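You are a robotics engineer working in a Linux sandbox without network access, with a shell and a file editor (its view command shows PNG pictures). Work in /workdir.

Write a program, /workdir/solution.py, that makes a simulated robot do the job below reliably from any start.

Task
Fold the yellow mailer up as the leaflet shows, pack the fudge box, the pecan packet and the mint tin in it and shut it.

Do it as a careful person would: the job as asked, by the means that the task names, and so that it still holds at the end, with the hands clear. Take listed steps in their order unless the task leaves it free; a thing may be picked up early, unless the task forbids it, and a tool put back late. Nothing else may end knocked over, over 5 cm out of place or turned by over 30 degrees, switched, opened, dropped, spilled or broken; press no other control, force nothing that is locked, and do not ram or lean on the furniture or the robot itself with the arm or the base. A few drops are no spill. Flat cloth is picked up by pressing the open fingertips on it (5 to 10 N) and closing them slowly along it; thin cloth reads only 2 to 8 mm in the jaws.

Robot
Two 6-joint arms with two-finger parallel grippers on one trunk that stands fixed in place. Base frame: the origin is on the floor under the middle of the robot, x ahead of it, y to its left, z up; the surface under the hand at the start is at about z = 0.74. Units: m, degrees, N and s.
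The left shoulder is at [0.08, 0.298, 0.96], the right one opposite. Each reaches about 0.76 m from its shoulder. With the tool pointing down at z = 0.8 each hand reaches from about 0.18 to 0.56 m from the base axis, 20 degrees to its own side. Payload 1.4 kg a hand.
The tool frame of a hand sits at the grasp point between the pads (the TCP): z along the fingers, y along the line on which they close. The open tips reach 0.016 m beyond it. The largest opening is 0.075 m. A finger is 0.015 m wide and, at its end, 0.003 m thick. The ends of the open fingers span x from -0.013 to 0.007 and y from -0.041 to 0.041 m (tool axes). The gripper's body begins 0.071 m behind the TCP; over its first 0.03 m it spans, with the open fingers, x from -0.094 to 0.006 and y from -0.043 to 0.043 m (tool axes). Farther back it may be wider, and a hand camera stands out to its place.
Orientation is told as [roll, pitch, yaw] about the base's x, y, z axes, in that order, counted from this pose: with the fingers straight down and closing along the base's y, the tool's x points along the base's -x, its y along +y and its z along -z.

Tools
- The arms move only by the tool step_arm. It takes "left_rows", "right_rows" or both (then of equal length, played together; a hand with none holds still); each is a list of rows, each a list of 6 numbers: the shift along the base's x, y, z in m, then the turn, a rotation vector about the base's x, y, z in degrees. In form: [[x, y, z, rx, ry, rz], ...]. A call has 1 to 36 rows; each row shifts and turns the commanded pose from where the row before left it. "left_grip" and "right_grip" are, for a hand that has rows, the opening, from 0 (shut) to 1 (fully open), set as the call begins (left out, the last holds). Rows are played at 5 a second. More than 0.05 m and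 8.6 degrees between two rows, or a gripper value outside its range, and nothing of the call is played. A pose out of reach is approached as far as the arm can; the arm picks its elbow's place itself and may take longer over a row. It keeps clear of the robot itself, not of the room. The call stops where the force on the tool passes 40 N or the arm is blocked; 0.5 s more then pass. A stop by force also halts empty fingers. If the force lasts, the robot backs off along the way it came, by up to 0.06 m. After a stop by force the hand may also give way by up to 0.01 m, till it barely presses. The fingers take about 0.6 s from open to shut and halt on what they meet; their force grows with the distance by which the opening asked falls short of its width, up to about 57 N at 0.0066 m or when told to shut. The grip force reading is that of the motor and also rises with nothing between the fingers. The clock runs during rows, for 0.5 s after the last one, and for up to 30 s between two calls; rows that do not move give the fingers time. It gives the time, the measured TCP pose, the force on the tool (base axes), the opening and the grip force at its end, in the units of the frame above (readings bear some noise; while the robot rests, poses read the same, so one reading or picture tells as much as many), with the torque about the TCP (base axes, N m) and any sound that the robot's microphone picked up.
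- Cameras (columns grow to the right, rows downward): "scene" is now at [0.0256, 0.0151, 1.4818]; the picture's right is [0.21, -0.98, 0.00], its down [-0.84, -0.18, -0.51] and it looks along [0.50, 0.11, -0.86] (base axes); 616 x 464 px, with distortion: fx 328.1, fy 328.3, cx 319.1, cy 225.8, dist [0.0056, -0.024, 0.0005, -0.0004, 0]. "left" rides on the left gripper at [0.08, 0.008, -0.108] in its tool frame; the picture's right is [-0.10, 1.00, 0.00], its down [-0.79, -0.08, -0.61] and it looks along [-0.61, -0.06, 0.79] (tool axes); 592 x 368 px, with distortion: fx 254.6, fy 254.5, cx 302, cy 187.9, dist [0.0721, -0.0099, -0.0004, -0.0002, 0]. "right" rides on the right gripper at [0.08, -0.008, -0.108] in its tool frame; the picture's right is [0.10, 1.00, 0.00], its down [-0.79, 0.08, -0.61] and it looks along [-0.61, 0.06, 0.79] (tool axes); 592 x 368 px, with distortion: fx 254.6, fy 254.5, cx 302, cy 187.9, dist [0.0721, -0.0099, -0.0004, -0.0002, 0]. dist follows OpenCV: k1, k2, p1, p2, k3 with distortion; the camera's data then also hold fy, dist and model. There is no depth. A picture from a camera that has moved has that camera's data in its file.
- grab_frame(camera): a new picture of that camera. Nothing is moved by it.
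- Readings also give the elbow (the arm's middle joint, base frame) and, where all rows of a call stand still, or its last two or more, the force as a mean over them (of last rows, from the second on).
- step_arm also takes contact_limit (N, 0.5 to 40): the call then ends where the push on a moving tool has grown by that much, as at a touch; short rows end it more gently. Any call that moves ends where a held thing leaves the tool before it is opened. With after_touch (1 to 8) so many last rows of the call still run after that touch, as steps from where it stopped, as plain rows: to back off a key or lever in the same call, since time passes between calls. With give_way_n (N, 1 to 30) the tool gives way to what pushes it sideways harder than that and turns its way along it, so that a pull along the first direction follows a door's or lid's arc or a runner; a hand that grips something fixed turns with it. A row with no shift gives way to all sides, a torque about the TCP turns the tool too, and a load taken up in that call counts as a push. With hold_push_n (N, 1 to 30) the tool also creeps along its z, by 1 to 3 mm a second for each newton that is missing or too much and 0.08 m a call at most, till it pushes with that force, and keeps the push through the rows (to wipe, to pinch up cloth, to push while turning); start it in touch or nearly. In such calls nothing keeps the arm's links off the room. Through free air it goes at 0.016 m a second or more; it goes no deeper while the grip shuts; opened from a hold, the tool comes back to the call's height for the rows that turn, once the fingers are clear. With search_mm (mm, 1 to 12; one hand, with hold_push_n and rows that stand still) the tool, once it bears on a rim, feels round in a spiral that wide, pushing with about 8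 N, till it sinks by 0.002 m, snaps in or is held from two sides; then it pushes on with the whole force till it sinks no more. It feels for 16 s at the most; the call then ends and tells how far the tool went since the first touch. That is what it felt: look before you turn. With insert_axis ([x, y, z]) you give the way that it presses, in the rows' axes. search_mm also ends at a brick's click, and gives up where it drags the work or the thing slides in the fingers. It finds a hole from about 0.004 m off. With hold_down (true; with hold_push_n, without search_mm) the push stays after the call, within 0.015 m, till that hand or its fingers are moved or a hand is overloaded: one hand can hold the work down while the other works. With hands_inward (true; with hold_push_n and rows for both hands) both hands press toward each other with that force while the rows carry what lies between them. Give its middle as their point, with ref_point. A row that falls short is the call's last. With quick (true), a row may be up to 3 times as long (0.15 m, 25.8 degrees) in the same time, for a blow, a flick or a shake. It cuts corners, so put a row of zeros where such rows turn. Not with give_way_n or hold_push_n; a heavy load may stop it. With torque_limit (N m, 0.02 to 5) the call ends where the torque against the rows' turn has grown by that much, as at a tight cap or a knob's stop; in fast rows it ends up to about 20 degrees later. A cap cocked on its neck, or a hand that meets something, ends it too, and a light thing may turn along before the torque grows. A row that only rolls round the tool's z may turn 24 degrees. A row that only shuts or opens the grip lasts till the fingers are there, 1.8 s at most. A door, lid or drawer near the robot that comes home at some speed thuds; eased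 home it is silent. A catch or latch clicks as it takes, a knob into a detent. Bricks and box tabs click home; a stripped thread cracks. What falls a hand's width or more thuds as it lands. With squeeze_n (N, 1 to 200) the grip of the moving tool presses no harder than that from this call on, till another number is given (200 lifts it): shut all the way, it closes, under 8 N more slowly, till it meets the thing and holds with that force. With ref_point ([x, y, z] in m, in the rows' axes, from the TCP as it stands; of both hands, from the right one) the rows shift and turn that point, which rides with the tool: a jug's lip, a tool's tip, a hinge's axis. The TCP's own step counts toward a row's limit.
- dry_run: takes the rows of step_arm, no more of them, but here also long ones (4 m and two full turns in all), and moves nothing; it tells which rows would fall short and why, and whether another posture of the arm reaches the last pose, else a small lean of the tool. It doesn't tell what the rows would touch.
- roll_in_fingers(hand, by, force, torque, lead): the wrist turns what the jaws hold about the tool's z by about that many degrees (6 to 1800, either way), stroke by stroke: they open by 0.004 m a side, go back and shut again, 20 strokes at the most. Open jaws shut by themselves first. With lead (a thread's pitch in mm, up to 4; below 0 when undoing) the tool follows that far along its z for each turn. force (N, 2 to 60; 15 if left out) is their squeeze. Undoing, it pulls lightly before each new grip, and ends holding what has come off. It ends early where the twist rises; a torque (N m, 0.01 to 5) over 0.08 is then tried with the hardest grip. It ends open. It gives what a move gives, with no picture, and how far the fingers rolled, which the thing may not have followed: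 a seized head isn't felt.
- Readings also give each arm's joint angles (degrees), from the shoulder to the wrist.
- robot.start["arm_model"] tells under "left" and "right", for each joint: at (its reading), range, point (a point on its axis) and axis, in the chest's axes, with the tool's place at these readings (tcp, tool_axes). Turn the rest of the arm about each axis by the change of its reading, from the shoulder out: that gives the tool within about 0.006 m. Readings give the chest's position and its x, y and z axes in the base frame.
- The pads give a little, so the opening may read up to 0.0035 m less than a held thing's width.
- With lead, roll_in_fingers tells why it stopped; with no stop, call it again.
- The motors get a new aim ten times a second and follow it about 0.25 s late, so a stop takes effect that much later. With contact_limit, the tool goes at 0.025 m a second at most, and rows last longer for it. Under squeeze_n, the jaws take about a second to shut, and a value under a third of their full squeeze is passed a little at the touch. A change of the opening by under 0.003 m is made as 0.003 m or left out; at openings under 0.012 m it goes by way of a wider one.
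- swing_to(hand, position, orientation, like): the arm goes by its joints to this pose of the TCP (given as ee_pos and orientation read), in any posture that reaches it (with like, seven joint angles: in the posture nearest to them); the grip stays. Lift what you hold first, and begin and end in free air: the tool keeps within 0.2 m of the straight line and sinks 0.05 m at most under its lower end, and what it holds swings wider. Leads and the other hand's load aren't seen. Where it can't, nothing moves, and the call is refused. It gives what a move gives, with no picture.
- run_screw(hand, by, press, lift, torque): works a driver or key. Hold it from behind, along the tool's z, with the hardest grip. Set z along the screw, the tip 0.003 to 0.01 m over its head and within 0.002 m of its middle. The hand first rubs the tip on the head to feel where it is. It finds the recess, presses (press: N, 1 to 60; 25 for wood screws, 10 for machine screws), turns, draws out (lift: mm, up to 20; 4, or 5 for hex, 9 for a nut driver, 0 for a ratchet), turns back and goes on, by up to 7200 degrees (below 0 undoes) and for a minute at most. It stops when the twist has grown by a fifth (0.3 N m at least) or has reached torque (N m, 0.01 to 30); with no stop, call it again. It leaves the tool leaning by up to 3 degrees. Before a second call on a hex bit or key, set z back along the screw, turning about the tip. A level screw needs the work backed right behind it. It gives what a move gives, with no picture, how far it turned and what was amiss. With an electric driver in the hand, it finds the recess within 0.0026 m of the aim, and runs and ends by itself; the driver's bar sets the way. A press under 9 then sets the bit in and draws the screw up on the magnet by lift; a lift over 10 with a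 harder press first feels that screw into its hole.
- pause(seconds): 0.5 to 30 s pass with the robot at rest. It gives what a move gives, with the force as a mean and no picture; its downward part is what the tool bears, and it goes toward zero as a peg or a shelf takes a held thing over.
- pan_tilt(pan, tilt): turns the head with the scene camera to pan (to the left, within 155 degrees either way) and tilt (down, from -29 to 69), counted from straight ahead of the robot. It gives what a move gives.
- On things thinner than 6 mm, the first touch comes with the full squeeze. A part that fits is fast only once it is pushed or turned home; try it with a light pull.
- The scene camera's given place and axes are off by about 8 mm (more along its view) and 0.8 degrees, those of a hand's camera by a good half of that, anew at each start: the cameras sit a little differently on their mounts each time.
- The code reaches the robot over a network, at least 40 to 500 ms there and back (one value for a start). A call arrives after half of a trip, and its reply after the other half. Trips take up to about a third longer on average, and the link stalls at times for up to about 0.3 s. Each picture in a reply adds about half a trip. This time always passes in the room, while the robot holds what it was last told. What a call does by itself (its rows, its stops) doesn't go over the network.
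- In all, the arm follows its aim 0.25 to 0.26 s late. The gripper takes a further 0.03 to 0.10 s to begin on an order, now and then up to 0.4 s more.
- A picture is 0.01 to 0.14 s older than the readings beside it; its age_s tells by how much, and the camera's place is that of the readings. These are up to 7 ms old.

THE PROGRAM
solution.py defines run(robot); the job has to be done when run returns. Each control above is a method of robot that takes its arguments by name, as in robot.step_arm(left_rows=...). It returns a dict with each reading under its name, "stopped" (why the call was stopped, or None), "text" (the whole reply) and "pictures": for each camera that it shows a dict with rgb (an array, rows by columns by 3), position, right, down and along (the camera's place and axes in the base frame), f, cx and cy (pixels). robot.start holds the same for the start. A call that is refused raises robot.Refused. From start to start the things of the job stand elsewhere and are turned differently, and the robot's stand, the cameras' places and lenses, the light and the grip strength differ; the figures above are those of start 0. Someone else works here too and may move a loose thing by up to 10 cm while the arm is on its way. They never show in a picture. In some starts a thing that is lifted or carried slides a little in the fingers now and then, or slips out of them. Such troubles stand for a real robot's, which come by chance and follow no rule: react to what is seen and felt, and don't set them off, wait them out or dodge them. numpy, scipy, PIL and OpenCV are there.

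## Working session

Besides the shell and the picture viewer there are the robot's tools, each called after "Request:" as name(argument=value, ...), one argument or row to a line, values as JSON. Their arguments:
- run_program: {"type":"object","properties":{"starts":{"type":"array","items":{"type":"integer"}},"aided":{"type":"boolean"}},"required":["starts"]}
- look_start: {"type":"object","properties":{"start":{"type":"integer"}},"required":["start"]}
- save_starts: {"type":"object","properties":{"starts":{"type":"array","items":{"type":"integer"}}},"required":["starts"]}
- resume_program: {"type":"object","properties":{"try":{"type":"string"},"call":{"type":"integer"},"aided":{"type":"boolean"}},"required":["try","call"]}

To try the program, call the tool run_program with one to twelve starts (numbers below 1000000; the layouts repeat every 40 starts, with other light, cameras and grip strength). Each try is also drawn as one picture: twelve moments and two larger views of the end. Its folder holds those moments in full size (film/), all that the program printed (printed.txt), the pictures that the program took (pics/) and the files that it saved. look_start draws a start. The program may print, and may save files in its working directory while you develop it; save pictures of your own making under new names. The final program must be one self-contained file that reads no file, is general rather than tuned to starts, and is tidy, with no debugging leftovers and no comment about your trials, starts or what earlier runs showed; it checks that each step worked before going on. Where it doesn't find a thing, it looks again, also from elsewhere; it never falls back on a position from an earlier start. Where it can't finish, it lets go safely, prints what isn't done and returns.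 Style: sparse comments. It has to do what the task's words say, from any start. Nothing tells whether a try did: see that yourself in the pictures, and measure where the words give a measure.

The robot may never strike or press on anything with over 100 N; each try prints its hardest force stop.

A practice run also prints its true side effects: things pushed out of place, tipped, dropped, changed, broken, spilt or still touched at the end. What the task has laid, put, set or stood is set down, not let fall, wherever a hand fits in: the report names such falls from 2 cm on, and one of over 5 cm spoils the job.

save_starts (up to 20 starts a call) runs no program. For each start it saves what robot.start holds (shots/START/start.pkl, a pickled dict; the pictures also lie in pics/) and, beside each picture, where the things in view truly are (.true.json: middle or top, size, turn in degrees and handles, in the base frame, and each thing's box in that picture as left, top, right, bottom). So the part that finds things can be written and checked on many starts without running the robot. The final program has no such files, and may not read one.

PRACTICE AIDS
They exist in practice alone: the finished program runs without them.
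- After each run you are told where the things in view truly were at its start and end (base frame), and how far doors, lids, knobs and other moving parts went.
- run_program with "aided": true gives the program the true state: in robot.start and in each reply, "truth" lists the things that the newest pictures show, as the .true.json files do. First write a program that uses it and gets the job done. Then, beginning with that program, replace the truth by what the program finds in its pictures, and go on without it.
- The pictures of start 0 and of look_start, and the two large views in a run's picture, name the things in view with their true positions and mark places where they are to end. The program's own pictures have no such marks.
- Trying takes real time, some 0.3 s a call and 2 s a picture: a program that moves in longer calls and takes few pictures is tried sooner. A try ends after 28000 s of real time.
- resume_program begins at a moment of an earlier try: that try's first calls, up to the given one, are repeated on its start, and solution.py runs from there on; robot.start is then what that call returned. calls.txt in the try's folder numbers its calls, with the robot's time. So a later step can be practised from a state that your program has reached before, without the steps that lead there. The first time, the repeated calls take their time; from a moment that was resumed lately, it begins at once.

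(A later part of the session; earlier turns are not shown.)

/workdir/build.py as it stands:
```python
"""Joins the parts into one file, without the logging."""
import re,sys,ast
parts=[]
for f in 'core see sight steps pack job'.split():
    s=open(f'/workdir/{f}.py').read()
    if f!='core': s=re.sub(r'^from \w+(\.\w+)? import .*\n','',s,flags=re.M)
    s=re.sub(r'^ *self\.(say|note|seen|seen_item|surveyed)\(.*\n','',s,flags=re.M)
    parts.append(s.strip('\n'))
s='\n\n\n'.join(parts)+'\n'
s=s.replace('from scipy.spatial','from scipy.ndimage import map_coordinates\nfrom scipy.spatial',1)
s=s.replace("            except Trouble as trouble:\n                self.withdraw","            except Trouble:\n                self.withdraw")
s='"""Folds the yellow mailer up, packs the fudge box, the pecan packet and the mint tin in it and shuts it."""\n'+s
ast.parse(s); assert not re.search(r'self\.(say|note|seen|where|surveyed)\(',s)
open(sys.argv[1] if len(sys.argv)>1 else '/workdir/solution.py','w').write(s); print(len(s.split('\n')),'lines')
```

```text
truly, at the start (base frame, m): yellow mailer middle [0.54, -0.058, 0.741], turned 119.0 degrees; fudge box middle [0.407, 0.368, 0.749], turned 127.0 degrees; yellow mailer inside top [0.536, -0.06, 0.743], turned 119.0 degrees; pecan packet middle [0.342, 0.258, 0.748], turned 10.0 degrees; mint tin middle [0.399, -0.381, 0.748], turned 41.0 degrees; yellow mailer lid middle [0.389, -0.14, 0.741], turned to -0.0 degrees (shut 90.0, open 0.0); yellow mailer tuck flap middle [0.318, -0.179, 0.741], turned to -0.0 degrees (shut 90.0, open 0.0); yellow mailer left lid wing middle [0.44, -0.233, 0.741], turned to 0.0 degrees (shut 90.0, open 0.0); yellow mailer right lid wing middle [0.339, -0.047, 0.741], turned to 0.0 degrees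 (shut 90.0, open 0.0); yellow mailer back wall middle [0.464, -0.1, 0.741], turned to -0.0 degrees (shut 90.0, open 0.0); yellow mailer left back ear middle [0.52, -0.199, 0.741], turned to 0.0 degrees (shut 90.0, open 0.0); yellow mailer right back ear middle [0.411, 0.001, 0.741], turned to 0.0 degrees (shut 90.0, open 0.0); yellow mailer left outer wall middle [0.6, -0.169, 0.741], turned to -0.0 degrees (shut 90.0, open 0.0); yellow mailer right outer wall middle [0.48, 0.052, 0.741], turned to -0.0 degrees (shut 90.0, open 0.0); yellow mailer left wall top middle [0.617, -0.2, 0.741], turned to 0.0 degrees (shut 90.0, open 0.0); yellow mailer right wall top middle [0.462, 0.084, 0.741], turned to 0.0 degrees (shut 90.0, open 0.0)
truly, at the end (base frame, m): yellow mailer middle [0.449, 0.006, 0.741], turned -82.0 degrees; pecan packet middle [0.455, 0.003, 0.769], turned 7.0 degrees; mint tin middle [0.453, 0.008, 0.786], turned 9.0 degrees
truly, parts that move: yellow mailer lid turns from 90 (shut) to 0 (open) degrees: -0 at the start, -4 to 91.5 on the way, 91.5 at the end; yellow mailer tuck flap turns from 90 (shut) to 0 (open) degrees: -0 at the start, -0 to 119.6 on the way, 88.1 at the end; yellow mailer left lid wing turns from 90 (shut) to 0 (open) degrees: 0 at the start, -16.9 to 100 on the way, 89.1 at the end; yellow mailer right lid wing turns from 90 (shut) to 0 (open) degrees: 0 at the start, -4.7 to 93.8 on the way, 89.1 at the end; yellow mailer back wall turns from 90 (shut) to 0 (open) degrees: -0 at the start, -0.1 to 139.9 on the way, 91 at the end; yellow mailer left back ear turns from 90 (shut) to 0 (open) degrees: 0 at the start, -5.5 to 144.3 on the way, 89.5 at the end; yellow mailer right back ear turns from 90 (shut) to 0 (open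) degrees: 0 at the start, -4.9 to 145.3 on the way, 89.5 at the end; yellow mailer left outer wall turns from 90 (shut) to 0 (open) degrees: -0 at the start, -2.2 to 90.4 on the way, 89.6 at the end
DIGEST
[47] 81s TROUBLE clear_table the pecan packet is not in the fingers park>pick>check_load | M[0.54, -0.058, 0.741] y119 t0 
[433] 764s TROUBLE pack stopped in row 7 (right hand): the held thing left the tool; the commanded pose is now the measured one lay_in>move>play | M[0.445, 0.004, 0.741] 
[573] 1007s END 06:20:48 06:40:55 | M[0.449, 0.006, 0.741] y-82 t0

start 20: the program ran to its end; ended at 950 s after 535 calls; force stops 0; side effects: none; picture: runs/110_start20/film.png
truly, at the start (base frame, m): yellow mailer middle [0.458, 0.163, 0.741], turned -161.0 degrees; fudge box middle [0.411, 0.481, 0.749], turned -149.0 degrees; yellow mailer inside top [0.46, 0.159, 0.743], turned -161.0 degrees; pecan packet middle [0.285, 0.364, 0.748], turned 79.0 degrees; mint tin middle [0.375, -0.236, 0.748], turned -43.0 degrees; yellow mailer right inner wall middle [0.272, 0.098, 0.741], turned to 0.0 degrees (shut 90.0, open 0.0); yellow mailer right back ear middle [0.378, 0.045, 0.741], turned to 0.0 degrees (shut 90.0, open 0.0); yellow mailer right wall top middle [0.305, 0.11, 0.741], turned to 0.0 degrees (shut 90.0, open 0.0); yellow mailer right lid wing middle [0.414, -0.034, 0.741], turned to 0.0 degrees (shut 90.0, open 0.0); yellow mailer right outer wall middle [0.339, 0.122, 0.741], turned to -0.0 degrees (shut 90.0, open 0.0); yellow mailer right front ear middle [0.323, 0.206, 0.741], turned to -0.0 degrees (shut 90.0, open 0.0); yellow mailer front wall middle [0.43, 0.244, 0.741], turned to 0.0 degrees (shut 90.0, open 0.0);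 yellow mailer back wall middle [0.486, 0.081, 0.741], turned to -0.0 degrees (shut 90.0, open 0.0); yellow mailer lid middle [0.514, 0.0, 0.741], turned to -0.0 degrees (shut 90.0, open 0.0); yellow mailer tuck flap middle [0.54, -0.076, 0.741], turned to -0.0 degrees (shut 90.0, open 0.0); yellow mailer left front ear middle [0.538, 0.28, 0.741], turned to -0.0 degrees (shut 90.0, open 0.0)
truly, at the end (base frame, m): pecan packet middle [0.464, 0.006, 0.769], turned 3.0 degrees; mint tin middle [0.464, 0.013, 0.786], turned 5.0 degrees
truly, parts that move: yellow mailer right inner wall turns from 90 (shut) to 0 (open) degrees: 0 at the start, -0.1 to 111.3 on the way, 86.7 at the end; yellow mailer right back ear turns from 90 (shut) to 0 (open) degrees: 0 at the start, -7.2 to 143.8 on the way, 89.5 at the end; yellow mailer right wall top turns from 90 (shut) to 0 (open) degrees: 0 at the start, -1.9 to 98.9 on the way, 92.4 at the end; yellow mailer right lid wing turns from 90 (shut) to 0 (open) degrees: 0 at the start, -1.2 to 95.9 on the way, 89.1 at the end; yellow mailer right outer wall turns from 90 (shut) to 0 (open) degrees: -0 at the start, -0.7 to 90.5 on the way, 89.6 at the end; yellow mailer right front ear turns from 90 (shut) to 0 (open) degrees: -0 at the start, -7.8 to 151.9 on the way, 89.5 at the end; yellow mailer front wall turns from 90 (shut) to 0 (open) degrees: 0 at the start, 0 to 140.8 on the way, 89.3 at the end; yellow mailer back wall turns from 90 (shut) to 0 (open) degrees: -0 at the start, -0.2 to 140.2 on the way, 91 at the end
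DIGEST
[373] 670s TROUBLE pack the pecan packet is not in the fingers lay_in>pick>check_load | M[0.457, 0.005, 0.741] y-89 t0 F=89 B=90 lo=89.6 lt=92.3 li=87.1 
[535] 950s END 06:20:47 06:40:10 | M[0.457, 0.008, 0.741] y-87 t0

start 21: the program ran to its end; ended at 983 s after 520 calls; force stops 0; side effects: none; picture: runs/110_start21/film.png
truly, at the start (base frame, m): yellow mailer middle [0.441, 0.031, 0.741], turned -105.0 degrees; fudge box middle [0.411, 0.408, 0.749], turned 101.0 degrees; yellow mailer inside top [0.444, 0.03, 0.743], turned -105.0 degrees; pecan packet middle [0.609, 0.298, 0.748], turned 125.0 degrees; mint tin middle [0.5, -0.311, 0.748], turned 60.0 degrees; yellow mailer left front ear middle [0.389, 0.163, 0.741], turned to -0.0 degrees (shut 90.0, open 0.0); yellow mailer right front ear middle [0.328, -0.056, 0.741], turned to -0.0 degrees (shut 90.0, open 0.0); yellow mailer left wall top middle [0.483, 0.187, 0.741], turned to 0.0 degrees (shut 90.0, open 0.0); yellow mailer left inner wall middle [0.493, 0.221, 0.741], turned to 0.0 degrees (shut 90.0, open 0.0); yellow mailer left outer wall middle [0.474, 0.153, 0.741], turned to -0.0 degrees (shut 90.0, open 0.0); yellow mailer front wall middle [0.357, 0.054, 0.741], turned to 0.0 degrees (shut 90.0, open 0.0); yellow mailer right wall top middle [0.398, -0.125, 0.741], turned to 0.0 degrees (shut 90.0, open 0.0); yellow mailer right outer wall middle [0.407, -0.09, 0.741], turned to -0.0 degrees (shut 90.0, open 0.0); yellow mailer right inner wall middle [0.389, -0.159, 0.741], turned to 0.0 degrees (shut 90.0, open 0.0); yellow mailer left back ear middle [0.553, 0.118, 0.741], turned to 0.0 degrees (shut 90.0, open 0.0); yellow mailer right back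 ear middle [0.493, -0.101, 0.741], turned to 0.0 degrees (shut 90.0, open 0.0)
truly, at the end (base frame, m): yellow mailer middle [0.452, 0.003, 0.741], turned -87.0 degrees; pecan packet middle [0.453, 0.001, 0.769], turned -179.0 degrees; mint tin middle [0.461, 0.0, 0.786], turned 2.0 degrees
truly, parts that move: yellow mailer left front ear turns from 90 (shut) to 0 (open) degrees: -0 at the start, -6.2 to 149.2 on the way, 89.5 at the end; yellow mailer right front ear turns from 90 (shut) to 0 (open) degrees: -0 at the start, -16.2 to 146.6 on the way, 89.5 at the end; yellow mailer left wall top turns from 90 (shut) to 0 (open) degrees: 0 at the start, -3.6 to 98.8 on the way, 92.4 at the end; yellow mailer left inner wall turns from 90 (shut) to 0 (open) degrees: 0 at the start, 0 to 111.1 on the way, 86.9 at the end; yellow mailer left outer wall turns from 90 (shut) to 0 (open) degrees: -0 at the start, -2.2 to 90.5 on the way, 89.6 at the end; yellow mailer front wall turns from 90 (shut) to 0 (open) degrees: 0 at the start, -1 to 141.4 on the way, 89.3 at the end; yellow mailer right wall top turns from 90 (shut) to 0 (open) degrees: 0 at the start, -4 to 99.7 on the way, 92.7 at the end; yellow mailer right outer wall turns from 90 (shut) to 0 (open) degrees: -0 at the start, -0.7 to 90.4 on the way, 89.6 at the end
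DIGEST
[47] 86s TROUBLE clear_table the mint tin is not in the fingers park>pick>check_load | M[0.441, 0.031, 0.741] y-105 t0 
[520] 983s END 06:20:47 06:41:03 | M[0.452, 0.003, 0.741] y-87 t0

start 23: the program ran to its end; ended at 983 s after 557 calls; force stops 0; side effects: none; picture: runs/110_start23/film.png
truly, at the start (base frame, m): yellow mailer middle [0.434, 0.005, 0.741], turned -94.0 degrees; fudge box middle [0.313, 0.367, 0.749], turned 44.0 degrees; yellow mailer inside top [0.438, 0.005, 0.743], turned -94.0 degrees; pecan packet middle [0.575, 0.275, 0.748], turned 125.0 degrees; mint tin middle [0.409, -0.323, 0.748], turned -47.0 degrees; yellow mailer right front ear middle [0.342, -0.103, 0.741], turned to -0.0 degrees (shut 90.0, open 0.0); yellow mailer left front ear middle [0.357, 0.124, 0.741], turned to -0.0 degrees (shut 90.0, open 0.0); yellow mailer front wall middle [0.348, 0.011, 0.741], turned to 0.0 degrees (shut 90.0, open 0.0); yellow mailer left inner wall middle [0.447, 0.202, 0.741], turned to 0.0 degrees (shut 90.0, open 0.0); yellow mailer left wall top middle [0.445, 0.167, 0.741], turned to 0.0 degrees (shut 90.0, open 0.0); yellow mailer right outer wall middle [0.426, -0.121, 0.741], turned to -0.0 degrees (shut 90.0, open 0.0); yellow mailer left outer wall middle [0.442, 0.131, 0.741], turned to -0.0 degrees (shut 90.0, open 0.0); yellow mailer right wall top middle [0.423, -0.156, 0.741], turned to 0.0 degrees (shut 90.0, open 0.0); yellow mailer right inner wall middle [0.421, -0.192, 0.741], turned to 0.0 degrees (shut 90.0, open 0.0); yellow mailer right back ear middle [0.511, -0.114, 0.741], turned to 0.0 degrees (shut 90.0, open 0.0); yellow mailer left back ear middle [0.526, 0.113, 0.741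], turned to 0.0 degrees (shut 90.0, open 0.0)
truly, at the end (base frame, m): yellow mailer middle [0.442, 0.004, 0.741], turned -85.0 degrees; pecan packet middle [0.442, 0.002, 0.769], turned -175.0 degrees
truly, parts that move: yellow mailer right front ear turns from 90 (shut) to 0 (open) degrees: -0 at the start, -15.9 to 146.9 on the way, 89.5 at the end; yellow mailer left front ear turns from 90 (shut) to 0 (open) degrees: -0 at the start, -5.8 to 153.5 on the way, 89.5 at the end; yellow mailer front wall turns from 90 (shut) to 0 (open) degrees: 0 at the start, -0.5 to 140.9 on the way, 89.3 at the end; yellow mailer left inner wall turns from 90 (shut) to 0 (open) degrees: 0 at the start, 0 to 111.6 on the way, 87 at the end; yellow mailer left wall top turns from 90 (shut) to 0 (open) degrees: 0 at the start, -3.3 to 99.1 on the way, 92.3 at the end; yellow mailer right outer wall turns from 90 (shut) to 0 (open) degrees: -0 at the start, -1.1 to 90.4 on the way, 89.6 at the end; yellow mailer left outer wall turns from 90 (shut) to 0 (open) degrees: -0 at the start, -2.2 to 90.5 on the way, 89.6 at the end; yellow mailer right wall top turns from 90 (shut) to 0 (open) degrees: 0 at the start, -3.2 to 99 on the way, 92.2 at the end
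DIGEST
[430] 762s TROUBLE pack the mint tin is not where it was lay_in>pick | M[0.445, 0.004, 0.741] y-89 t0 F=89 B=90 ro=89.6 rt=92.4 ri=86.9 rw=-6 
[557] 983s END 06:20:47 06:40:56 | M[0.442, 0.004, 0.741] y-85 t0

start 24: the program ran to its end; ended at 1187 s after 657 calls; force stops 2, the hardest at 40 N; side effects: none; picture: runs/110_start24/film.png
truly, at the start (base frame, m): yellow mailer middle [0.348, -0.051, 0.741], turned -104.0 degrees; fudge box middle [0.468, 0.293, 0.749], turned 37.0 degrees; yellow mailer inside top [0.352, -0.052, 0.743], turned -104.0 degrees; pecan packet middle [0.61, 0.172, 0.748], turned 67.0 degrees; mint tin middle [0.417, -0.289, 0.748], turned -164.0 degrees; yellow mailer left front ear middle [0.292, 0.08, 0.741], turned to -0.0 degrees (shut 90.0, open 0.0); yellow mailer left outer wall middle [0.378, 0.071, 0.741], turned to -0.0 degrees (shut 90.0, open 0.0); yellow mailer left wall top middle [0.386, 0.106, 0.741], turned to 0.0 degrees (shut 90.0, open 0.0); yellow mailer left inner wall middle [0.395, 0.141, 0.741], turned to 0.0 degrees (shut 90.0, open 0.0); yellow mailer right outer wall middle [0.319, -0.173, 0.741], turned to -0.0 degrees (shut 90.0, open 0.0); yellow mailer front wall middle [0.264, -0.031, 0.741], turned to 0.0 degrees (shut 90.0, open 0.0); yellow mailer right front ear middle [0.239, -0.142, 0.741], turned to -0.0 degrees (shut 90.0, open 0.0); yellow mailer right wall top middle [0.31, -0.208, 0.741], turned to 0.0 degrees (shut 90.0, open 0.0); yellow mailer left back ear middle [0.458, 0.04, 0.741], turned to 0.0 degrees (shut 90.0, open 0.0); yellow mailer right inner wall middle [0.302, -0.243, 0.741], turned to 0.0 degrees (shut 90.0, open 0.0); yellow mailer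 right back ear middle [0.404, -0.182, 0.741], turned to 0.0 degrees (shut 90.0, open 0.0)
truly, at the end (base frame, m): yellow mailer middle [0.434, -0.002, 0.741], turned -83.0 degrees; pecan packet middle [0.43, -0.005, 0.769], turned 6.0 degrees
truly, parts that move: yellow mailer left front ear turns from 90 (shut) to 0 (open) degrees: -0 at the start, -4.9 to 149.6 on the way, 89.5 at the end; yellow mailer left outer wall turns from 90 (shut) to 0 (open) degrees: -0 at the start, -1.8 to 90.4 on the way, 89.6 at the end; yellow mailer left wall top turns from 90 (shut) to 0 (open) degrees: 0 at the start, -3.8 to 99 on the way, 91.8 at the end; yellow mailer left inner wall turns from 90 (shut) to 0 (open) degrees: 0 at the start, -0.2 to 111.5 on the way, 87.6 at the end; yellow mailer right outer wall turns from 90 (shut) to 0 (open) degrees: -0 at the start, -1.9 to 90.4 on the way, 89.6 at the end; yellow mailer front wall turns from 90 (shut) to 0 (open) degrees: 0 at the start, 0 to 139.9 on the way, 89.3 at the end; yellow mailer right front ear turns from 90 (shut) to 0 (open) degrees: -0 at the start, -20.5 to 148.9 on the way, 89.5 at the end; yellow mailer right wall top turns from 90 (shut) to 0 (open) degrees: 0 at the start, -3.6 to 99.6 on the way, 91 at the end
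DIGEST
[87] 153s TROUBLE clear_table stopped in row 9 (left hand): the held thing left the tool; the commanded pose is now the measured one park>play | M[0.348, -0.051, 0.741] y
[142] 258s TROUBLE raise_wall the edge of the left back ear was not caught lead>take>span | M[0.345, -0.056, 0.742] y-103 t0 
[157] 285s TROUBLE raise_wall stopped in row 7 (right hand): the force on the tool passed its limit at 40 N (the readings are from after the stop); the commanded pose is 
[521] 947s TROUBLE pack the mint tin is not in the fingers lay_in>pick>check_load | M[0.449, -0.006, 0.741] y-91 t0 F=89 B=90 ro=89.6 rt=91.2 ri=88.2 
[572] 1043s TROUBLE shut stopped in row 8 (left hand): the force on the tool passed its limit at 40 N (the readings are from after the stop); the commanded pose is now th
[657] 1187s END 06:21:15 06:43:22 | M[0.434, -0.002, 0.741] y-83 t0

start 26: the program ran to its end; ended at 1035 s after 563 calls; force stops 0; side effects: none; picture: runs/110_start26/film.png
truly, at the start (base frame, m): yellow mailer middle [0.459, 0.011, 0.741], turned -81.0 degrees; fudge box middle [0.357, 0.375, 0.749], turned 67.0 degrees; yellow mailer inside top [0.463, 0.012, 0.743], turned -81.0 degrees; pecan packet middle [0.597, 0.281, 0.748], turned 152.0 degrees; mint tin middle [0.531, -0.309, 0.748], turned 48.0 degrees; yellow mailer right front ear middle [0.393, -0.115, 0.741], turned to -0.0 degrees (shut 90.0, open 0.0); yellow mailer front wall middle [0.374, -0.003, 0.741], turned to 0.0 degrees (shut 90.0, open 0.0); yellow mailer left front ear middle [0.357, 0.11, 0.741], turned to -0.0 degrees (shut 90.0, open 0.0); yellow mailer right outer wall middle [0.479, -0.113, 0.741], turned to -0.0 degrees (shut 90.0, open 0.0); yellow mailer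 right wall top middle [0.485, -0.149, 0.741], turned to 0.0 degrees (shut 90.0, open 0.0); yellow mailer left wall top middle [0.433, 0.171, 0.741], turned to 0.0 degrees (shut 90.0, open 0.0); yellow mailer left inner wall middle [0.428, 0.206, 0.741], turned to 0.0 degrees (shut 90.0, open 0.0); yellow mailer left outer wall middle [0.439, 0.135, 0.741], turned to -0.0 degrees (shut 90.0, open 0.0); yellow mailer right inner wall middle [0.49, -0.184, 0.741], turned to 0.0 degrees (shut 90.0, open 0.0); yellow mailer right back ear middle [0.561, -0.088, 0.741], turned to 0.0 degrees (shut 90.0, open 0.0); yellow mailer back wall middle [0.545, 0.025, 0.741], turned to -0.0 degrees (shut 90.0, open 0.0)
truly, at the end (base frame, m): yellow mailer middle [0.438, -0.016, 0.741], turned -87.0 degrees; pecan packet middle [0.438, -0.018, 0.769], turned -177.0 degrees
truly, parts that move: yellow mailer right front ear turns from 90 (shut) to 0 (open) degrees: -0 at the start, -7.8 to 145.2 on the way, 89.5 at the end; yellow mailer front wall turns from 90 (shut) to 0 (open) degrees: 0 at the start, -0.7 to 140.7 on the way, 89.2 at the end; yellow mailer left front ear turns from 90 (shut) to 0 (open) degrees: -0 at the start, -5.8 to 146.1 on the way, 89.5 at the end; yellow mailer right outer wall turns from 90 (shut) to 0 (open) degrees: -0 at the start, -1.1 to 90.4 on the way, 89.6 at the end; yellow mailer right wall top turns from 90 (shut) to 0 (open) degrees: 0 at the start, -3.2 to 99 on the way, 92.5 at the end; yellow mailer left wall top turns from 90 (shut) to 0 (open) degrees: 0 at the start, -3.4 to 99.5 on the way, 92 at the end; yellow mailer left inner wall turns from 90 (shut) to 0 (open) degrees: 0 at the start, 0 to 111.4 on the way, 87.4 at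 the end; yellow mailer left outer wall turns from 90 (shut) to 0 (open) degrees: -0 at the start, -1.8 to 90.4 on the way, 89.6 at the end
DIGEST
[197] see q0.94 err(0.9,-7.0,1.7) 
[199] see q0.96 err(-2.4,-8.0,-1.2) 
[201] 399s TROUBLE fold_ears the mailer has moved hold_front>take>near>approach | M[0.427, 0.0, 0.741] y-106 t0 F=59 lfe=-1 
[205] see q0.96 err(-2.3,-7.8,-1.2) 
[532] 970s TROUBLE shut a move fell short tuck_flap>lift>move>play | M[0.444, -0.018, 0.741] y-89 t0 F=90 B=91 lfe=90 lo=89.6 lt=92.1 li=87.3 ro=89.6 rt=92.6 L=78 lw=89 r
[563] 1035s END 06:21:17 06:41:17 | M[0.438, -0.016, 0.741] y-87 t0
```

```bash
cd /workdir && ls && wc -l core.py see.py sight.py steps.py pack.py job.py dbg.py full.py build.py && cat job.py
```

```text
__pycache__
bak
build.py
core.py
dbg.py
dev.py
dev2.py
ed.py
fake.py
final.py
full.py
geo.py
job.py
kin.py
last.sh
lidlog.sh
lk.sh
locklog.sh
model.py
mont.py
old
pack.py
pics
runs
see.py
shots
sight.py
solution.py
start0
steps.py
tmp
vis0.py
  296 core.py
  329 see.py
  174 sight.py
  598 steps.py
  200 pack.py
  235 job.py
   92 dbg.py
    6 full.py
   14 build.py
 1944 total
from pack import *


def wing_grip(hand, bent, lid, lean=54):
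    s = SIGN[hand]
    R, t = fold({'back': 89, 'lid': lid, hand + ' wing': bent})[hand + ' wing']
    return MM * (t + R @ [120 * s, 186, 0]), hand_axes(R @ (s * X * cos(lean) + Y * sin(lean)), -R @ Y), R[:, 2]


def outside(panel, x, depth, lid, flap=0):
    """A point on the outer face of the lid or its flap, so far from the crease, and the way into that face."""
    R, t = fold({'back': 89, 'lid': lid, 'flap': flap})[panel]
    return MM * (t + R @ [x, PANELS[panel][1][1] + depth, -2.5]), R[:, 2]


class Job(Packer):
    def __init__(self, robot):
        super().__init__(robot)
        self.holder, self.items, self.shunned, self.left_to_do = None, {}, set(), []

    def both(self, ways, hold=0, step=.03, **options):
        self.play({h: self.trace(h, way, step) for h, way in ways.items()}, hold, **options)

    def leave_wing(self, hand, width):
        self.move(hand, (None, None, 0 * Z), grip=width / .075, hold=3)
        tip, R = self.arm[hand].place()
        tip = tip - .035 * R[:, 2]
        self.move(hand, (tip,), (tip + self.vector(hand, .06, .005, .01),), (self.point(hand, 200, -50, 150), self.axes(hand, 45, -50)), step=.02)

    def fold_wings(self):
        """Folds both wings in, brings the lid down till they are in the box, and creases it."""
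        def wing(hand, bent, lid):
            tip, R, inward = wing_grip(hand, bent, lid)
            if hand == LEFT and bent > 55:
                R = turn(unit(np.cross(inward, -R[:, 2])), (bent - 55) * .68) @ R
                tip = tip + .0085 * unit(R[:, 1] * (R[:, 1] @ inward))
            return *self.placed((tip, R)), self.R @ inward * bent * .03 - 1.5 * Z

        def on_lid(lid, push):
            tip, inward = outside('flap', -20, 22, lid)
            return *self.placed((tip, hand_axes(slope(55, 180), -X))), push * self.R @ inward
        self.centre()
        start = [*[self.angles[h + ' wing'] for h in HANDS], self.angles['lid']]
        grips = {h: wing(h, start[k], start[2])[:2] for k, h in enumerate(HANDS)}
        self.approach(lambda: {h: self.swing(h, tip, R, -.06 * R[:, 2]) for h, (tip, R) in grips.items()}, left_grip=.5, right_grip=.5)
        self.both({h: [grips[h]] for h in HANDS}, 1, .012)
        self.both({h: [(None,)] for h in HANDS}, 4, left_grip=0, right_grip=0, squeeze_n=200)
        self.say('pinched', *HANDS)
        for hand in HANDS:
            self.check_hold(hand, hand + ' wing')
        self.doubts.update({'left wing': 30, 'right wing': 30, 'lid': 20})
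        for stages, options in (([start, (54, 54, 0)], {}), ([(56, 56, 0), (97, 93, 0)], {'left_grip': .02 / .075}), ([(97, 93, 0), (97, 93, 42)], {})):
            self.both({h: [wing(h, stage[k], stage[2]) for stage in between(stages, (5, 5, 3))] for k, h in enumerate(HANDS)}, 1, **options)
            self.say('folded', *HANDS)
        self.press(RIGHT, 1.5)
        self.leave_wing(LEFT, .03)
        tip, R, inward = on_lid(40, 1)
        self.move(LEFT, (self.point(LEFT, 170, 0, 200), R), (tip - .025 * inward,), grip=0)
        self.move(LEFT, on_lid(40, 0), on_lid(43, 1), step=.008, hold=1)
        self.say('on', *HANDS)
        self.leave_wing(RIGHT, .018)
        self.move(LEFT, *[on_lid(lid, lid / 50) for lid in range(48, 89, 5)], on_lid(88, 2.5), hold=2)
        self.say('down', LEFT)
        self.move(LEFT, *[on_lid(lid, 0) for lid in range(83, 30, -7)], (self.point(LEFT, 150, 0, 200),))
        self.expect('lid', 62, 5)
        for hand in HANDS:
            self.expect(hand + ' wing', 88, 30)
        self.away()
        self.locate()
        self.say('wings')
        for hand in HANDS:
            if self.angles[hand + ' wing'] < 55:
                raise Trouble(f'the {hand} wing is not in the box')
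            self.expect(hand + ' wing', 88)

    def brace(self):
        """Plants the left fingertips on the table behind the box, as a stop for it."""
        tip, R = self.placed((MM * np.array([30, 87, 3]), hand_axes(slope(50, 182), -X)))
        self.hover(LEFT, tip, R, 0, self.vector(LEFT, -.006, .02, .1))
        self.move(LEFT, (tip + self.vector(LEFT, -.006, .012, .022), R), (tip + self.vector(LEFT, -.006, -.005, .02),), step=.015)
        self.move(LEFT, (tip,), *[(None, None, -push * Z) for push in range(1, 6)], (None, None, -12 * Z), step=.004, hold=1)
        self.say('planted', LEFT)
        self.move(LEFT, (None, None, self.vector(LEFT, 0, -2, -15)), hold=1)
        self.holder = LEFT

    def see_lid(self):
        """Finds the angles of the lid and its flap from the side."""
        tip, R = self.vantage(RIGHT, self.point(RIGHT, 40, -20, 70), self.vector(RIGHT, *slope(70, 0)), self.vector(RIGHT, 1, 0, 0), .14)
        corner = self.point(RIGHT, 135, -130, 170)
        self.play({RIGHT: self.glide(RIGHT, corner, R)})
        self.move(RIGHT, (tip,), grip=1, hold=1)
        self.settle(RIGHT)
        view = self.look(RIGHT)
        self.move(RIGHT, (corner,))
        view.hide_hand(view.tip, view.tool, self.width(RIGHT))
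        evidence, box = view.evidence(), Shape(view, self.t, self.yaw(), self.angles)
        fits = [box.changed(angles={'lid': lid, 'flap': flap}).slid(evidence, 16) for lid in range(24, 93, 4) for flap in range(0, 111, 10)]
        shape = max(fits, key=lambda fit: fit[0])[1]
        shape = shape.fitted(shape.angles, {'lid': 3, 'flap': 6})
        share = shape.score(evidence) / (evidence[cv2.dilate(shape.mask(), np.ones((61, 61))) > 0] > 0).sum()
        self.note('lid', shape.angles['lid'], shape.angles['flap'], self.R.T @ (shape.t - self.t) * 1000, shape.yaw - self.yaw(), share)
        self.say('looked')
        for panel in ('lid', 'flap'):
            self.expect(panel, shape.angles[panel], 15)
        if share < .65 or apart(shape, self.t, self.yaw()) > 35:
            raise Moved('the box has moved')
        self.t = self.t + self.R[:, 1] * ((shape.t - self.t) @ self.R[:, 1])
        return self.angles['lid'], self.angles['flap']

    def in_front(self, y, z, push=0, down=0):
        return self.point(RIGHT, -12, y, z), self.axes(RIGHT, 47, -44, (-1, -.5, 0)), self.vector(RIGHT, 0, push, -down)

    def on_flap(self, lid, flap, push=0):
        """The right fingertips on the flap's outer face, pushing into it."""
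        _, y, z = outside('flap', 0, 43, lid, flap)[0] / MM
        return self.in_front(y + 3 * cos(lid + flap), z + 1, -push * cos(lid + flap), push * sin(lid + flap))

    def bend_flap(self):
        """Bends the flat flap by pressing it down over the front wall."""
        lid = self.angles['lid']
        self.hover(RIGHT, *self.on_flap(lid, -15)[:2], 0, .03 * Z)
        self.move(RIGHT, *[self.on_flap(*stage) for stage in between([(lid, -15, 0), (lid, 0, 1), (86, 0, 1.5), (86, 20, 3.5), (84, 60, 5.5)], (4, 7, 2))], hold=1)
        self.say('bent', *HANDS)
        self.move(RIGHT, self.in_front(-110, 75), self.in_front(-135, 100), step=.015)
        self.expect('lid', 68)
        self.expect('flap', 21)

    def crease_flap(self):
        """Catches the flap's edge on the back of the fingers and pushes it well in, which leaves it bent by half and the lid high."""
        _, y, z = outside('flap', 0, 58, self.angles['lid'], self.angles['flap'])[0] / MM
        z -= 24
        self.hover(RIGHT, *self.in_front(y - 26, z)[:2], 0, self.vector(RIGHT, .02, -.01, .05))
        self.move(RIGHT, self.in_front(y - 26, z), self.in_front(y - 8, z), step=.015)
        self.say('before', RIGHT)
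        stages = between([(y - 8, z, 0), (y - 4, z - 3, 3), (max(y, -100), 64, 6), (-78, 64, 6), (-64, 72, 5), (-54, 73, 5)], (7, 10, 3))
        self.follow(RIGHT, [self.in_front(*stage) for stage in stages])
        self.move(RIGHT, self.in_front(-73, 92, 3), self.in_front(-85, 116), self.in_front(-120, 125), step=.008)

    def astride(self, y, z, push=0, down=0, roll=21):
        """Open jaws over the flap's crease, placed by the fingertip that is in front."""
        across = np.array([0, cos(roll), sin(roll)])
        R = hand_axes(self.R @ (np.cross(X, across) * cos(32) + X * sin(32)), self.R @ X)
        return self.point(RIGHT, *([18, y + 1, z + 4] + 27 * across)), R, self.vector(RIGHT, 0, push, -down)

    def tuck_flap(self):
        """One finger pushes the bent flap in over the front wall while the other brings the lid down."""
        def on_face(lid, flap, push=0, depth=44):
            return self.astride(*outside('flap', 0, depth, lid, flap)[0][1:] / MM, push, push / 2)
        lid, flap = self.angles['lid'], self.angles['flap']
        self.hover(RIGHT, *on_face(lid, flap - 25)[:2], .054, self.vector(RIGHT, .01, -.01, .03))
        self.move(RIGHT, on_face(lid, flap - 25), on_face(lid, flap - 8), step=.01)
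        self.say('before', RIGHT)
        stages = between([(lid, flap - 8, 0, 44), (lid + 2, flap + 15, 1, 43), (50, 92, 3, 38), (51, 116, 3.5, 36)], (4, 10, 5, 5))
        inside = (-37, 88, 3.5, 2), (-39, 81, 3.5, 2.5), (-41, 77, 3.5, 3.5), (-45, 75, 3, 6), (-50, 74, 2, 8, 15), (-55, 74, 1, 8, 8)
        self.follow(RIGHT, [*[on_face(*stage) for stage in stages], *[self.astride(*stage) for stage in inside]])
        self.lift(RIGHT, self.vector(RIGHT, 0, -.008, .015), self.vector(RIGHT, .02, -.02, .09))

    def press_lid(self):
        at = self.in_front
        self.hover(RIGHT, *at(-28, 135)[:2], 0, 0)
        self.move(RIGHT, at(-30, 100, 0, 2), at(-34, 70, 0, 5), at(-34, 70, 0, 12), step=.008, hold=3)
        self.say('shut', *HANDS)
        down = self.tip(RIGHT)[2] < TABLE + .071
        self.lift(RIGHT, .01 * Z, .07 * Z)
        return down

    def shut(self):
        self.brace()
        down = False
        for _ in range(12):
            lid, flap = self.see_lid()
            if down and lid > 80 and flap > 45:
                break
            step = self.press_lid if flap > (62 if lid > 76 else 80) else self.bend_flap if flap < 10 else self.tuck_flap if flap > 40 and lid < 61 else self.crease_flap
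            down = step()
        else:
            raise Trouble('the flap does not go in')
        self.lift(LEFT, self.vector(LEFT, .03, .01, .1))
        self.holder = None
        self.away()

    def recover(self):
        """Sets down what a hand still carries, lets go of everything and takes the hands away."""
        low = [hand for hand in HANDS if self.tip(hand)[2] < .97]
        loaded, self.loaded, self.holder = self.loaded, False, None
        for hand in low:
            if loaded and self.width(hand) > .038 and self.reply[hand + '_gripper_force'] > 5:
                self.arm[hand].q = self.arm[hand].joints(self.reply)
                with suppress(Trouble):
                    self.move(hand, ([*self.tip(hand)[:2], TABLE + .008], None, 0 * Z), step=.005, contact_limit=8)
        self.withdraw(*low)
        self.away()

    def insist(self, step, *args, tries=5):
        for attempt in range(tries):
            try:
                if attempt and step != self.survey:
                    self.locate()
                self.note('STEP', step.__name__, *args)
                return step(*args)
            except Trouble as trouble:
                self.note('TROUBLE', step.__name__, trouble, self.where())
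                if attempt == tries - 1 or isinstance(trouble, Hopeless):
                    raise
                self.recover()

    def work(self):
        floors = 2 * HALF + np.cumsum([0] + [size[2] for size in ITEMS.values()])
        self.left_to_do = [
            ('find the mailer', self.survey),
            ('make room for it', self.clear_table),
            *[(f'raise the {wall} wall', self.raise_wall, wall) for wall in ('front', 'back')],
            *[(f'fold the {side} ears in', self.fold_ears, side) for side in HANDS],
            ('lock the left side', self.fold_left_side),
            ('lock the right side', self.fold_right_side),
            ('bring the box within reach', self.centre),
            *[(f'pack the {name}', self.pack, name, floor) for name, floor in zip(ITEMS, floors)],
            ('fold the wings in', self.fold_wings),
            ('tuck the flap in and shut the lid', self.shut)]
        self.call('pan_tilt', pan=0, tilt=60)
        while self.left_to_do:
            self.insist(*self.left_to_do[0][1:])
            del self.left_to_do[0]


def run(robot):
    job = Job(robot)
    try:
        job.work()
    except Exception as trouble:
        with suppress(Trouble, robot.Refused):
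            job.recover()
        print(f'Stopped: {trouble}. Not done: ' + ', '.join(step[0] for step in job.left_to_do) + '.')
    else:
        print('The mailer is folded, packed and shut.')
```

```bash
cd /workdir && cat core.py
```

```text
import re
from contextlib import suppress

import cv2
import numpy as np
from scipy.spatial.transform import Rotation

LEFT, RIGHT = 'left', 'right'
HANDS = (LEFT, RIGHT)
OTHER = {LEFT: RIGHT, RIGHT: LEFT}
SIGN = {LEFT: -1, RIGHT: 1}
X, Y, Z = np.eye(3)
DOWN = np.diag([-1., 1., -1.])
TIP = np.array([-.002, 0, .016])
JOINTS = [0, 1, 3, 4, 5, 6]
FRICTION = np.radians([.28, 1.05, .82, .7, .7, .75])
STIFFNESS = np.array([80, 80, 80, 10, 10, 10.])
MOST_GIVE = np.radians(8)


class Trouble(Exception):
    pass


class OutOfReach(Trouble):
    pass


class Moved(Trouble):
    pass


class Hopeless(Trouble):
    pass


def cos(deg):
    return np.cos(np.radians(deg))


def sin(deg):
    return np.sin(np.radians(deg))


def wrap(deg, period=360):
    return (deg + period / 2) % period - period / 2


def unit(v):
    return np.asarray(v, float) / np.linalg.norm(v)


def rotation(v):
    return cv2.Rodrigues(np.asarray(v, float))[0]


def turn(axis, deg):
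    return rotation(np.radians(deg) * np.asarray(axis, float))


def rotvec(R):
    v = np.array([R[2, 1] - R[1, 2], R[0, 2] - R[2, 0], R[1, 0] - R[0, 1]]) / 2
    s = np.linalg.norm(v)
    return v if s < 1e-9 else v * np.arctan2(s, (np.trace(R) - 1) / 2) / s


class Chain:
    """An arm's kinematics; error holds its joints' offsets and the shift and turn of its shoulder."""

    def __init__(self, start, name, error=np.zeros(12)):
        model = start['arm_model'][name]
        chest = np.array(start['chest axes']).T
        C, shoulder = rotation(error[9:]) @ chest, np.array(model['point'][0])
        origin = start['chest position'] + chest @ shoulder + error[6:9]
        self.q0 = np.radians(np.array(model['at'])[JOINTS]) - error[:6]
        self.low, self.high = np.radians(np.array(model['range'])[JOINTS]).T
        self.points = (np.array(model['point'])[JOINTS] - shoulder) @ C.T + origin
        self.axes = [unit(C @ a) for a in np.array(model['axis'])[JOINTS]]
        self.R0 = Rotation.from_matrix(C @ np.array(model['tool_axes']).T).as_matrix()
        self.tip0 = C @ (model['tcp'] - shoulder) + origin + self.R0 @ TIP

    def forward(self, q):
        R, t, axes, points = np.eye(3), np.zeros(3), [], []
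        for axis, point, angle in zip(self.axes, self.points, q - self.q0):
            axes.append(R @ axis)
            points.append(R @ point + t)
            R = R @ rotation(axis * angle)
            t = points[-1] - R @ point
        tip = R @ self.tip0 + t
        return tip, R @ self.R0, np.array(axes), np.cross(axes, tip - points)

    def solve(self, tip, R, q, slack=0., weight=.2):
        low, high = self.low - slack, self.high + slack
        for _ in range(40):
            p, Rq, axes, levers = self.forward(q)
            error = np.r_[tip - p, weight * rotvec(R @ Rq.T)]
            J = np.hstack([levers, weight * axes])
            for _ in range(3):
                dq = np.linalg.solve(J @ J.T + 1e-5 * np.eye(6), J @ error)
                stuck = (q <= low) & (dq < 0) | (q >= high) & (dq > 0)
                if not stuck.any():
                    break
                J[stuck] = 0
            if error @ error < 1e-10 or np.abs(dq).max() < 1e-5:
                break
            q = np.clip(q + dq * min(1, .4 / np.abs(dq).max()), low, high)
        return q, np.linalg.norm(error)

    def nearly(self, tip, R, q):
        """A posture that reaches the point, with the hand turned a little otherwise where it has to be."""
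        exact, error = self.solve(tip, R, q)
        if error > 5e-4:
            exact, error = self.solve(tip, R, q, -.02, .02)
        if error > .005:
            raise OutOfReach(f'a hand cannot reach {np.round(tip, 3)}')
        return exact


class Arm:
    """One arm as its motors read and as it really stands, and the aim that it was last given."""

    def __init__(self, start, name):
        self.name = name
        self.read = self.real = Chain(start, name)
        self.rest(start)

    def rest(self, reply):
        self.command, self.q, self.drag, self.force = self.pose(reply), self.joints(reply), np.zeros(6), np.zeros(6)

    def pose(self, reply):
        R = Rotation.from_euler('xyz', reply[self.name + '_orientation'], degrees=True).as_matrix() @ DOWN
        return np.array(reply[self.name + '_ee_pos']), R

    def joints(self, reply):
        p, R = self.pose(reply)
        return self.read.solve(p + R @ TIP, R, np.radians(np.array(reply[self.name + '_joint angles'])[JOINTS]), .1)[0]

    def place(self, q=None):
        return self.real.forward(self.q if q is None else q)[:2]

    def posture(self, tip, R):
        for seed in (self.q, np.radians([0, 40, 80, 40, 90, 0]), np.radians([0, 40, 60, 40, 90 + 40 * SIGN[self.name], 0])):
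            q, error = self.real.solve(tip, R, seed)
            if error < 5e-4:
                return q
        raise OutOfReach(f'the {self.name} hand cannot reach {np.round(tip, 3)}')

    def room(self, q):
        """How far a posture is from the joints' ends in degrees, and from the robot's body in like measure."""
        tip, R = self.read.forward(q)[:2]
        wrist, camera, *corners = tip + np.array([(0, 0, -.2), (.083, 0, -.128), (-.094, -.043, -.11), (-.094, .043, -.11)]) @ R.T
        gaps = (max(tip[0] - .21, min(tip[0] - .1, abs(tip[1]) - .17)), max(wrist[0] - .185, abs(wrist[1]) - .45), max(camera[0] - .14, abs(camera[1]) - .42),
                max(camera[0] - .18, abs(camera[1]) - .2, camera[2] - .865), np.linalg.norm((wrist - self.read.points[0])[:2]) - .175,
                *[max(x - .175, abs(y) - .2, z - .915) for x, y, z in corners])
        return min(np.degrees(np.r_[q - self.real.low, self.real.high - q, q[2] - .4, 1.1 + SIGN[self.name] * q[0]]).min(), 400 * min(gaps))

    def margin(self, poses):
        try:
            q, least = self.posture(*poses[0][:2]), 90
        except OutOfReach:
            return -1
        for pose in poses:
            q, error = self.real.solve(*pose[:2], q)
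            least = min(least, self.room(q) if error < 5e-4 else -1)
        return least

    def aim(self, q, drag, force):
        """The TCP command that holds posture q against the joints' friction and pushes with this force."""
        axes, levers = self.real.forward(q)[2:]
        give = np.hstack([levers, axes]) @ force / STIFFNESS
        q = q + FRICTION * drag + give / max(1, np.abs(give).max() / MOST_GIVE)
        tip, R = self.read.forward(np.clip(q, self.read.low + .002, self.read.high - .002))[:2]
        return tip - R @ TIP, R


class Body:
    """Moves the fingertips along waypoints (tip, axes, force); None keeps what was."""

    def __init__(self, robot):
        self.robot = robot
        self.reply = robot.start
        self.loaded, self.sounds = False, ''
        self.arm = {h: Arm(robot.start, h) for h in HANDS}

    def call(self, name, **args):
        reply = getattr(self.robot, name)(**args)
        self.reply = {**self.reply, **reply}
        self.sounds += ''.join(re.findall('heard:.*', reply['text']))
        return self.reply

    def felt(self, hand):
        arm = self.arm[hand]
        return arm.place(arm.joints(self.reply))

    def tip(self, hand):
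        return self.felt(hand)[0]

    def trace(self, hand, waypoints, step):
        arm = self.arm[hand]
        q, (tip, R), force, track = arm.q, arm.place(), arm.force, []
        for waypoint in waypoints:
            goal = [old if new is None else np.array(new, float) for new, old in zip(list(waypoint) + [None] * 2, (tip, R, force))]
            swing, goal[2] = rotvec(goal[1] @ R.T), np.r_[goal[2], 0, 0, 0][:6]
            n = int(max(np.linalg.norm(goal[0] - tip) / step, np.linalg.norm(swing) / .1, np.linalg.norm(goal[2] - force) / 3) - .01) + 1
            for u in np.arange(1, n + 1) / n:
                q = arm.real.nearly(tip + u * (goal[0] - tip), rotation(u * swing) @ R, q)
                track.append((q, force + u * (goal[2] - force)))
            tip, R, force = goal
        return track

    def move(self, hand, *waypoints, step=.03, hold=0, **options):
        return self.play({hand: self.trace(hand, waypoints, step)}, hold, **{(f'{hand}_grip' if k == 'grip' else k): v for k, v in options.items()})

    def follow(self, hand, waypoints):
        """Leads the fingertips against a resistance: the aim runs ahead by what they have stayed behind."""
        lead = np.zeros(3)
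        for tip, R, force in waypoints:
            self.move(hand, (tip + lead, R, force), step=.006)
            self.say('follow '+str(np.round(self.R.T@(tip-self.tip(hand))*1e3).astype(int)), hand)
            lead = np.clip(lead + .7 * (tip - self.tip(hand)), -.03, .03)

    def swing(self, hand, tip, R, shift=0):
        """The way to a pose, or to a place so far from it, by the joints, as a track."""
        arm = self.arm[hand]
        goal = arm.real.nearly(tip + shift, R, arm.posture(tip, R))
        start, R0 = arm.place()
        n = int(max(np.abs(goal - arm.q).max() / .13, np.linalg.norm(tip + shift - start) / .04, np.linalg.norm(rotvec(R @ R0.T)) / .12)) + 1
        return [(arm.q + (goal - arm.q) * k / n, np.zeros(6)) for k in range(1, n + 1)]

    def glide(self, hand, tip, R):
        """Like a swing, but the fingertips keep to the straight line."""
        arm, track = self.arm[hand], self.swing(hand, tip, R)
        line = np.linspace(arm.place()[0], tip, len(track) + 1)[1:]
        return [(arm.real.nearly(point, arm.place(q)[1], q), force) for point, (q, force) in zip(line, track)]

    def play(self, tracks, hold=0, patience=3, **options):
        """Plays tracks of postures and pushes; tells whether they ran to their end without the touch that was asked for."""
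        length = max(map(len, tracks.values())) + hold
        states = {h: [(self.arm[h].q, self.arm[h].drag, self.arm[h].force, self.arm[h].command)] for h in tracks}
        for i in range(length):
            new = {}
            for h, track in tracks.items():
                q, force = track[min(i, len(track) - 1)]
                last = states[h][-1]
                drag = np.clip(last[1] + (q - last[0]) / np.radians(.15), -1, 1)
                p, R = self.arm[h].aim(q, drag, force)
                new[h] = q, drag, force, p - last[3][0], rotvec(R @ last[3][1].T)
            parts = int(max(max(np.linalg.norm(s[3]) / .049, np.linalg.norm(s[4]) / .146) for s in new.values())) + 1
            for h, (q, drag, force, shift, swing) in new.items():
                for _ in range(parts):
                    p, R = states[h][-1][3]
                    states[h].append((q, drag, force, (p + shift / parts, rotation(swing / parts) @ R)))
        count = len(next(iter(states.values()))) - 1
        for first in range(0, count, 36):
            last = min(first + 36, count)
            for h, track in states.items():
                poses = [s[3] for s in track[first:last + 1]]
                options[h + '_rows'] = [np.r_[b[0] - a[0], np.degrees(rotvec(b[1] @ a[1].T))].tolist() for a, b in zip(poses, poses[1:])]
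                arm = self.arm[h]
                arm.q, arm.drag, arm.force, arm.command = track[last]
            text, stopped = map(self.call('step_arm', **options).get, ('text', 'stopped'))
            slipped = re.search(r'row (\d+).*left the tool', text)
            if stopped or slipped:
                self.halted(tracks)
            paused = not self.loaded and slipped or not stopped and re.search(r'row (\d+):[^;]*; short by 0.0(0[0-4])? m and [0-4]\.', text)
            if paused and patience:
                done = min(first + int(paused[1]), count)
                for h, track in states.items():
                    arm = self.arm[h]
                    arm.q, arm.drag, arm.force, arm.command = *track[done][:3], arm.pose(self.reply) if slipped else track[done][3]
                return self.play({h: [(s[0], s[2]) for s in track[done:]] for h, track in states.items()}, 0, patience - 1, **options)
            if 'out of reach' in text:
                for h in tracks:
                    self.arm[h].rest(self.reply)
                raise OutOfReach('a move fell short')
            if stopped and 'contact_limit' not in options:
                raise Trouble(stopped)
            if stopped:
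                return False
        return True

    def halted(self, moving):
        """A stop leaves the aims of both hands where the hands are; one that was holding takes its aim up again."""
        for hand in moving:
            self.arm[hand].rest(self.reply)
        for hand in set(HANDS) - set(moving):
            self.arm[hand].command = self.arm[hand].pose(self.reply)
            if self.arm[hand].force.any():
                self.move(hand, (None,))

    def settle(self, hand):
        """Gives a hand in free air its aim anew, since stops and rows that fall a little short shift it."""
        p, R = self.arm[hand].command
        with suppress(self.robot.Refused):
            self.call('swing_to', hand=hand, position=p.tolist(), orientation=Rotation.from_matrix(R @ DOWN).as_euler('xyz', degrees=True).tolist(),
                      like=list(self.reply[hand + '_joint angles']))
```

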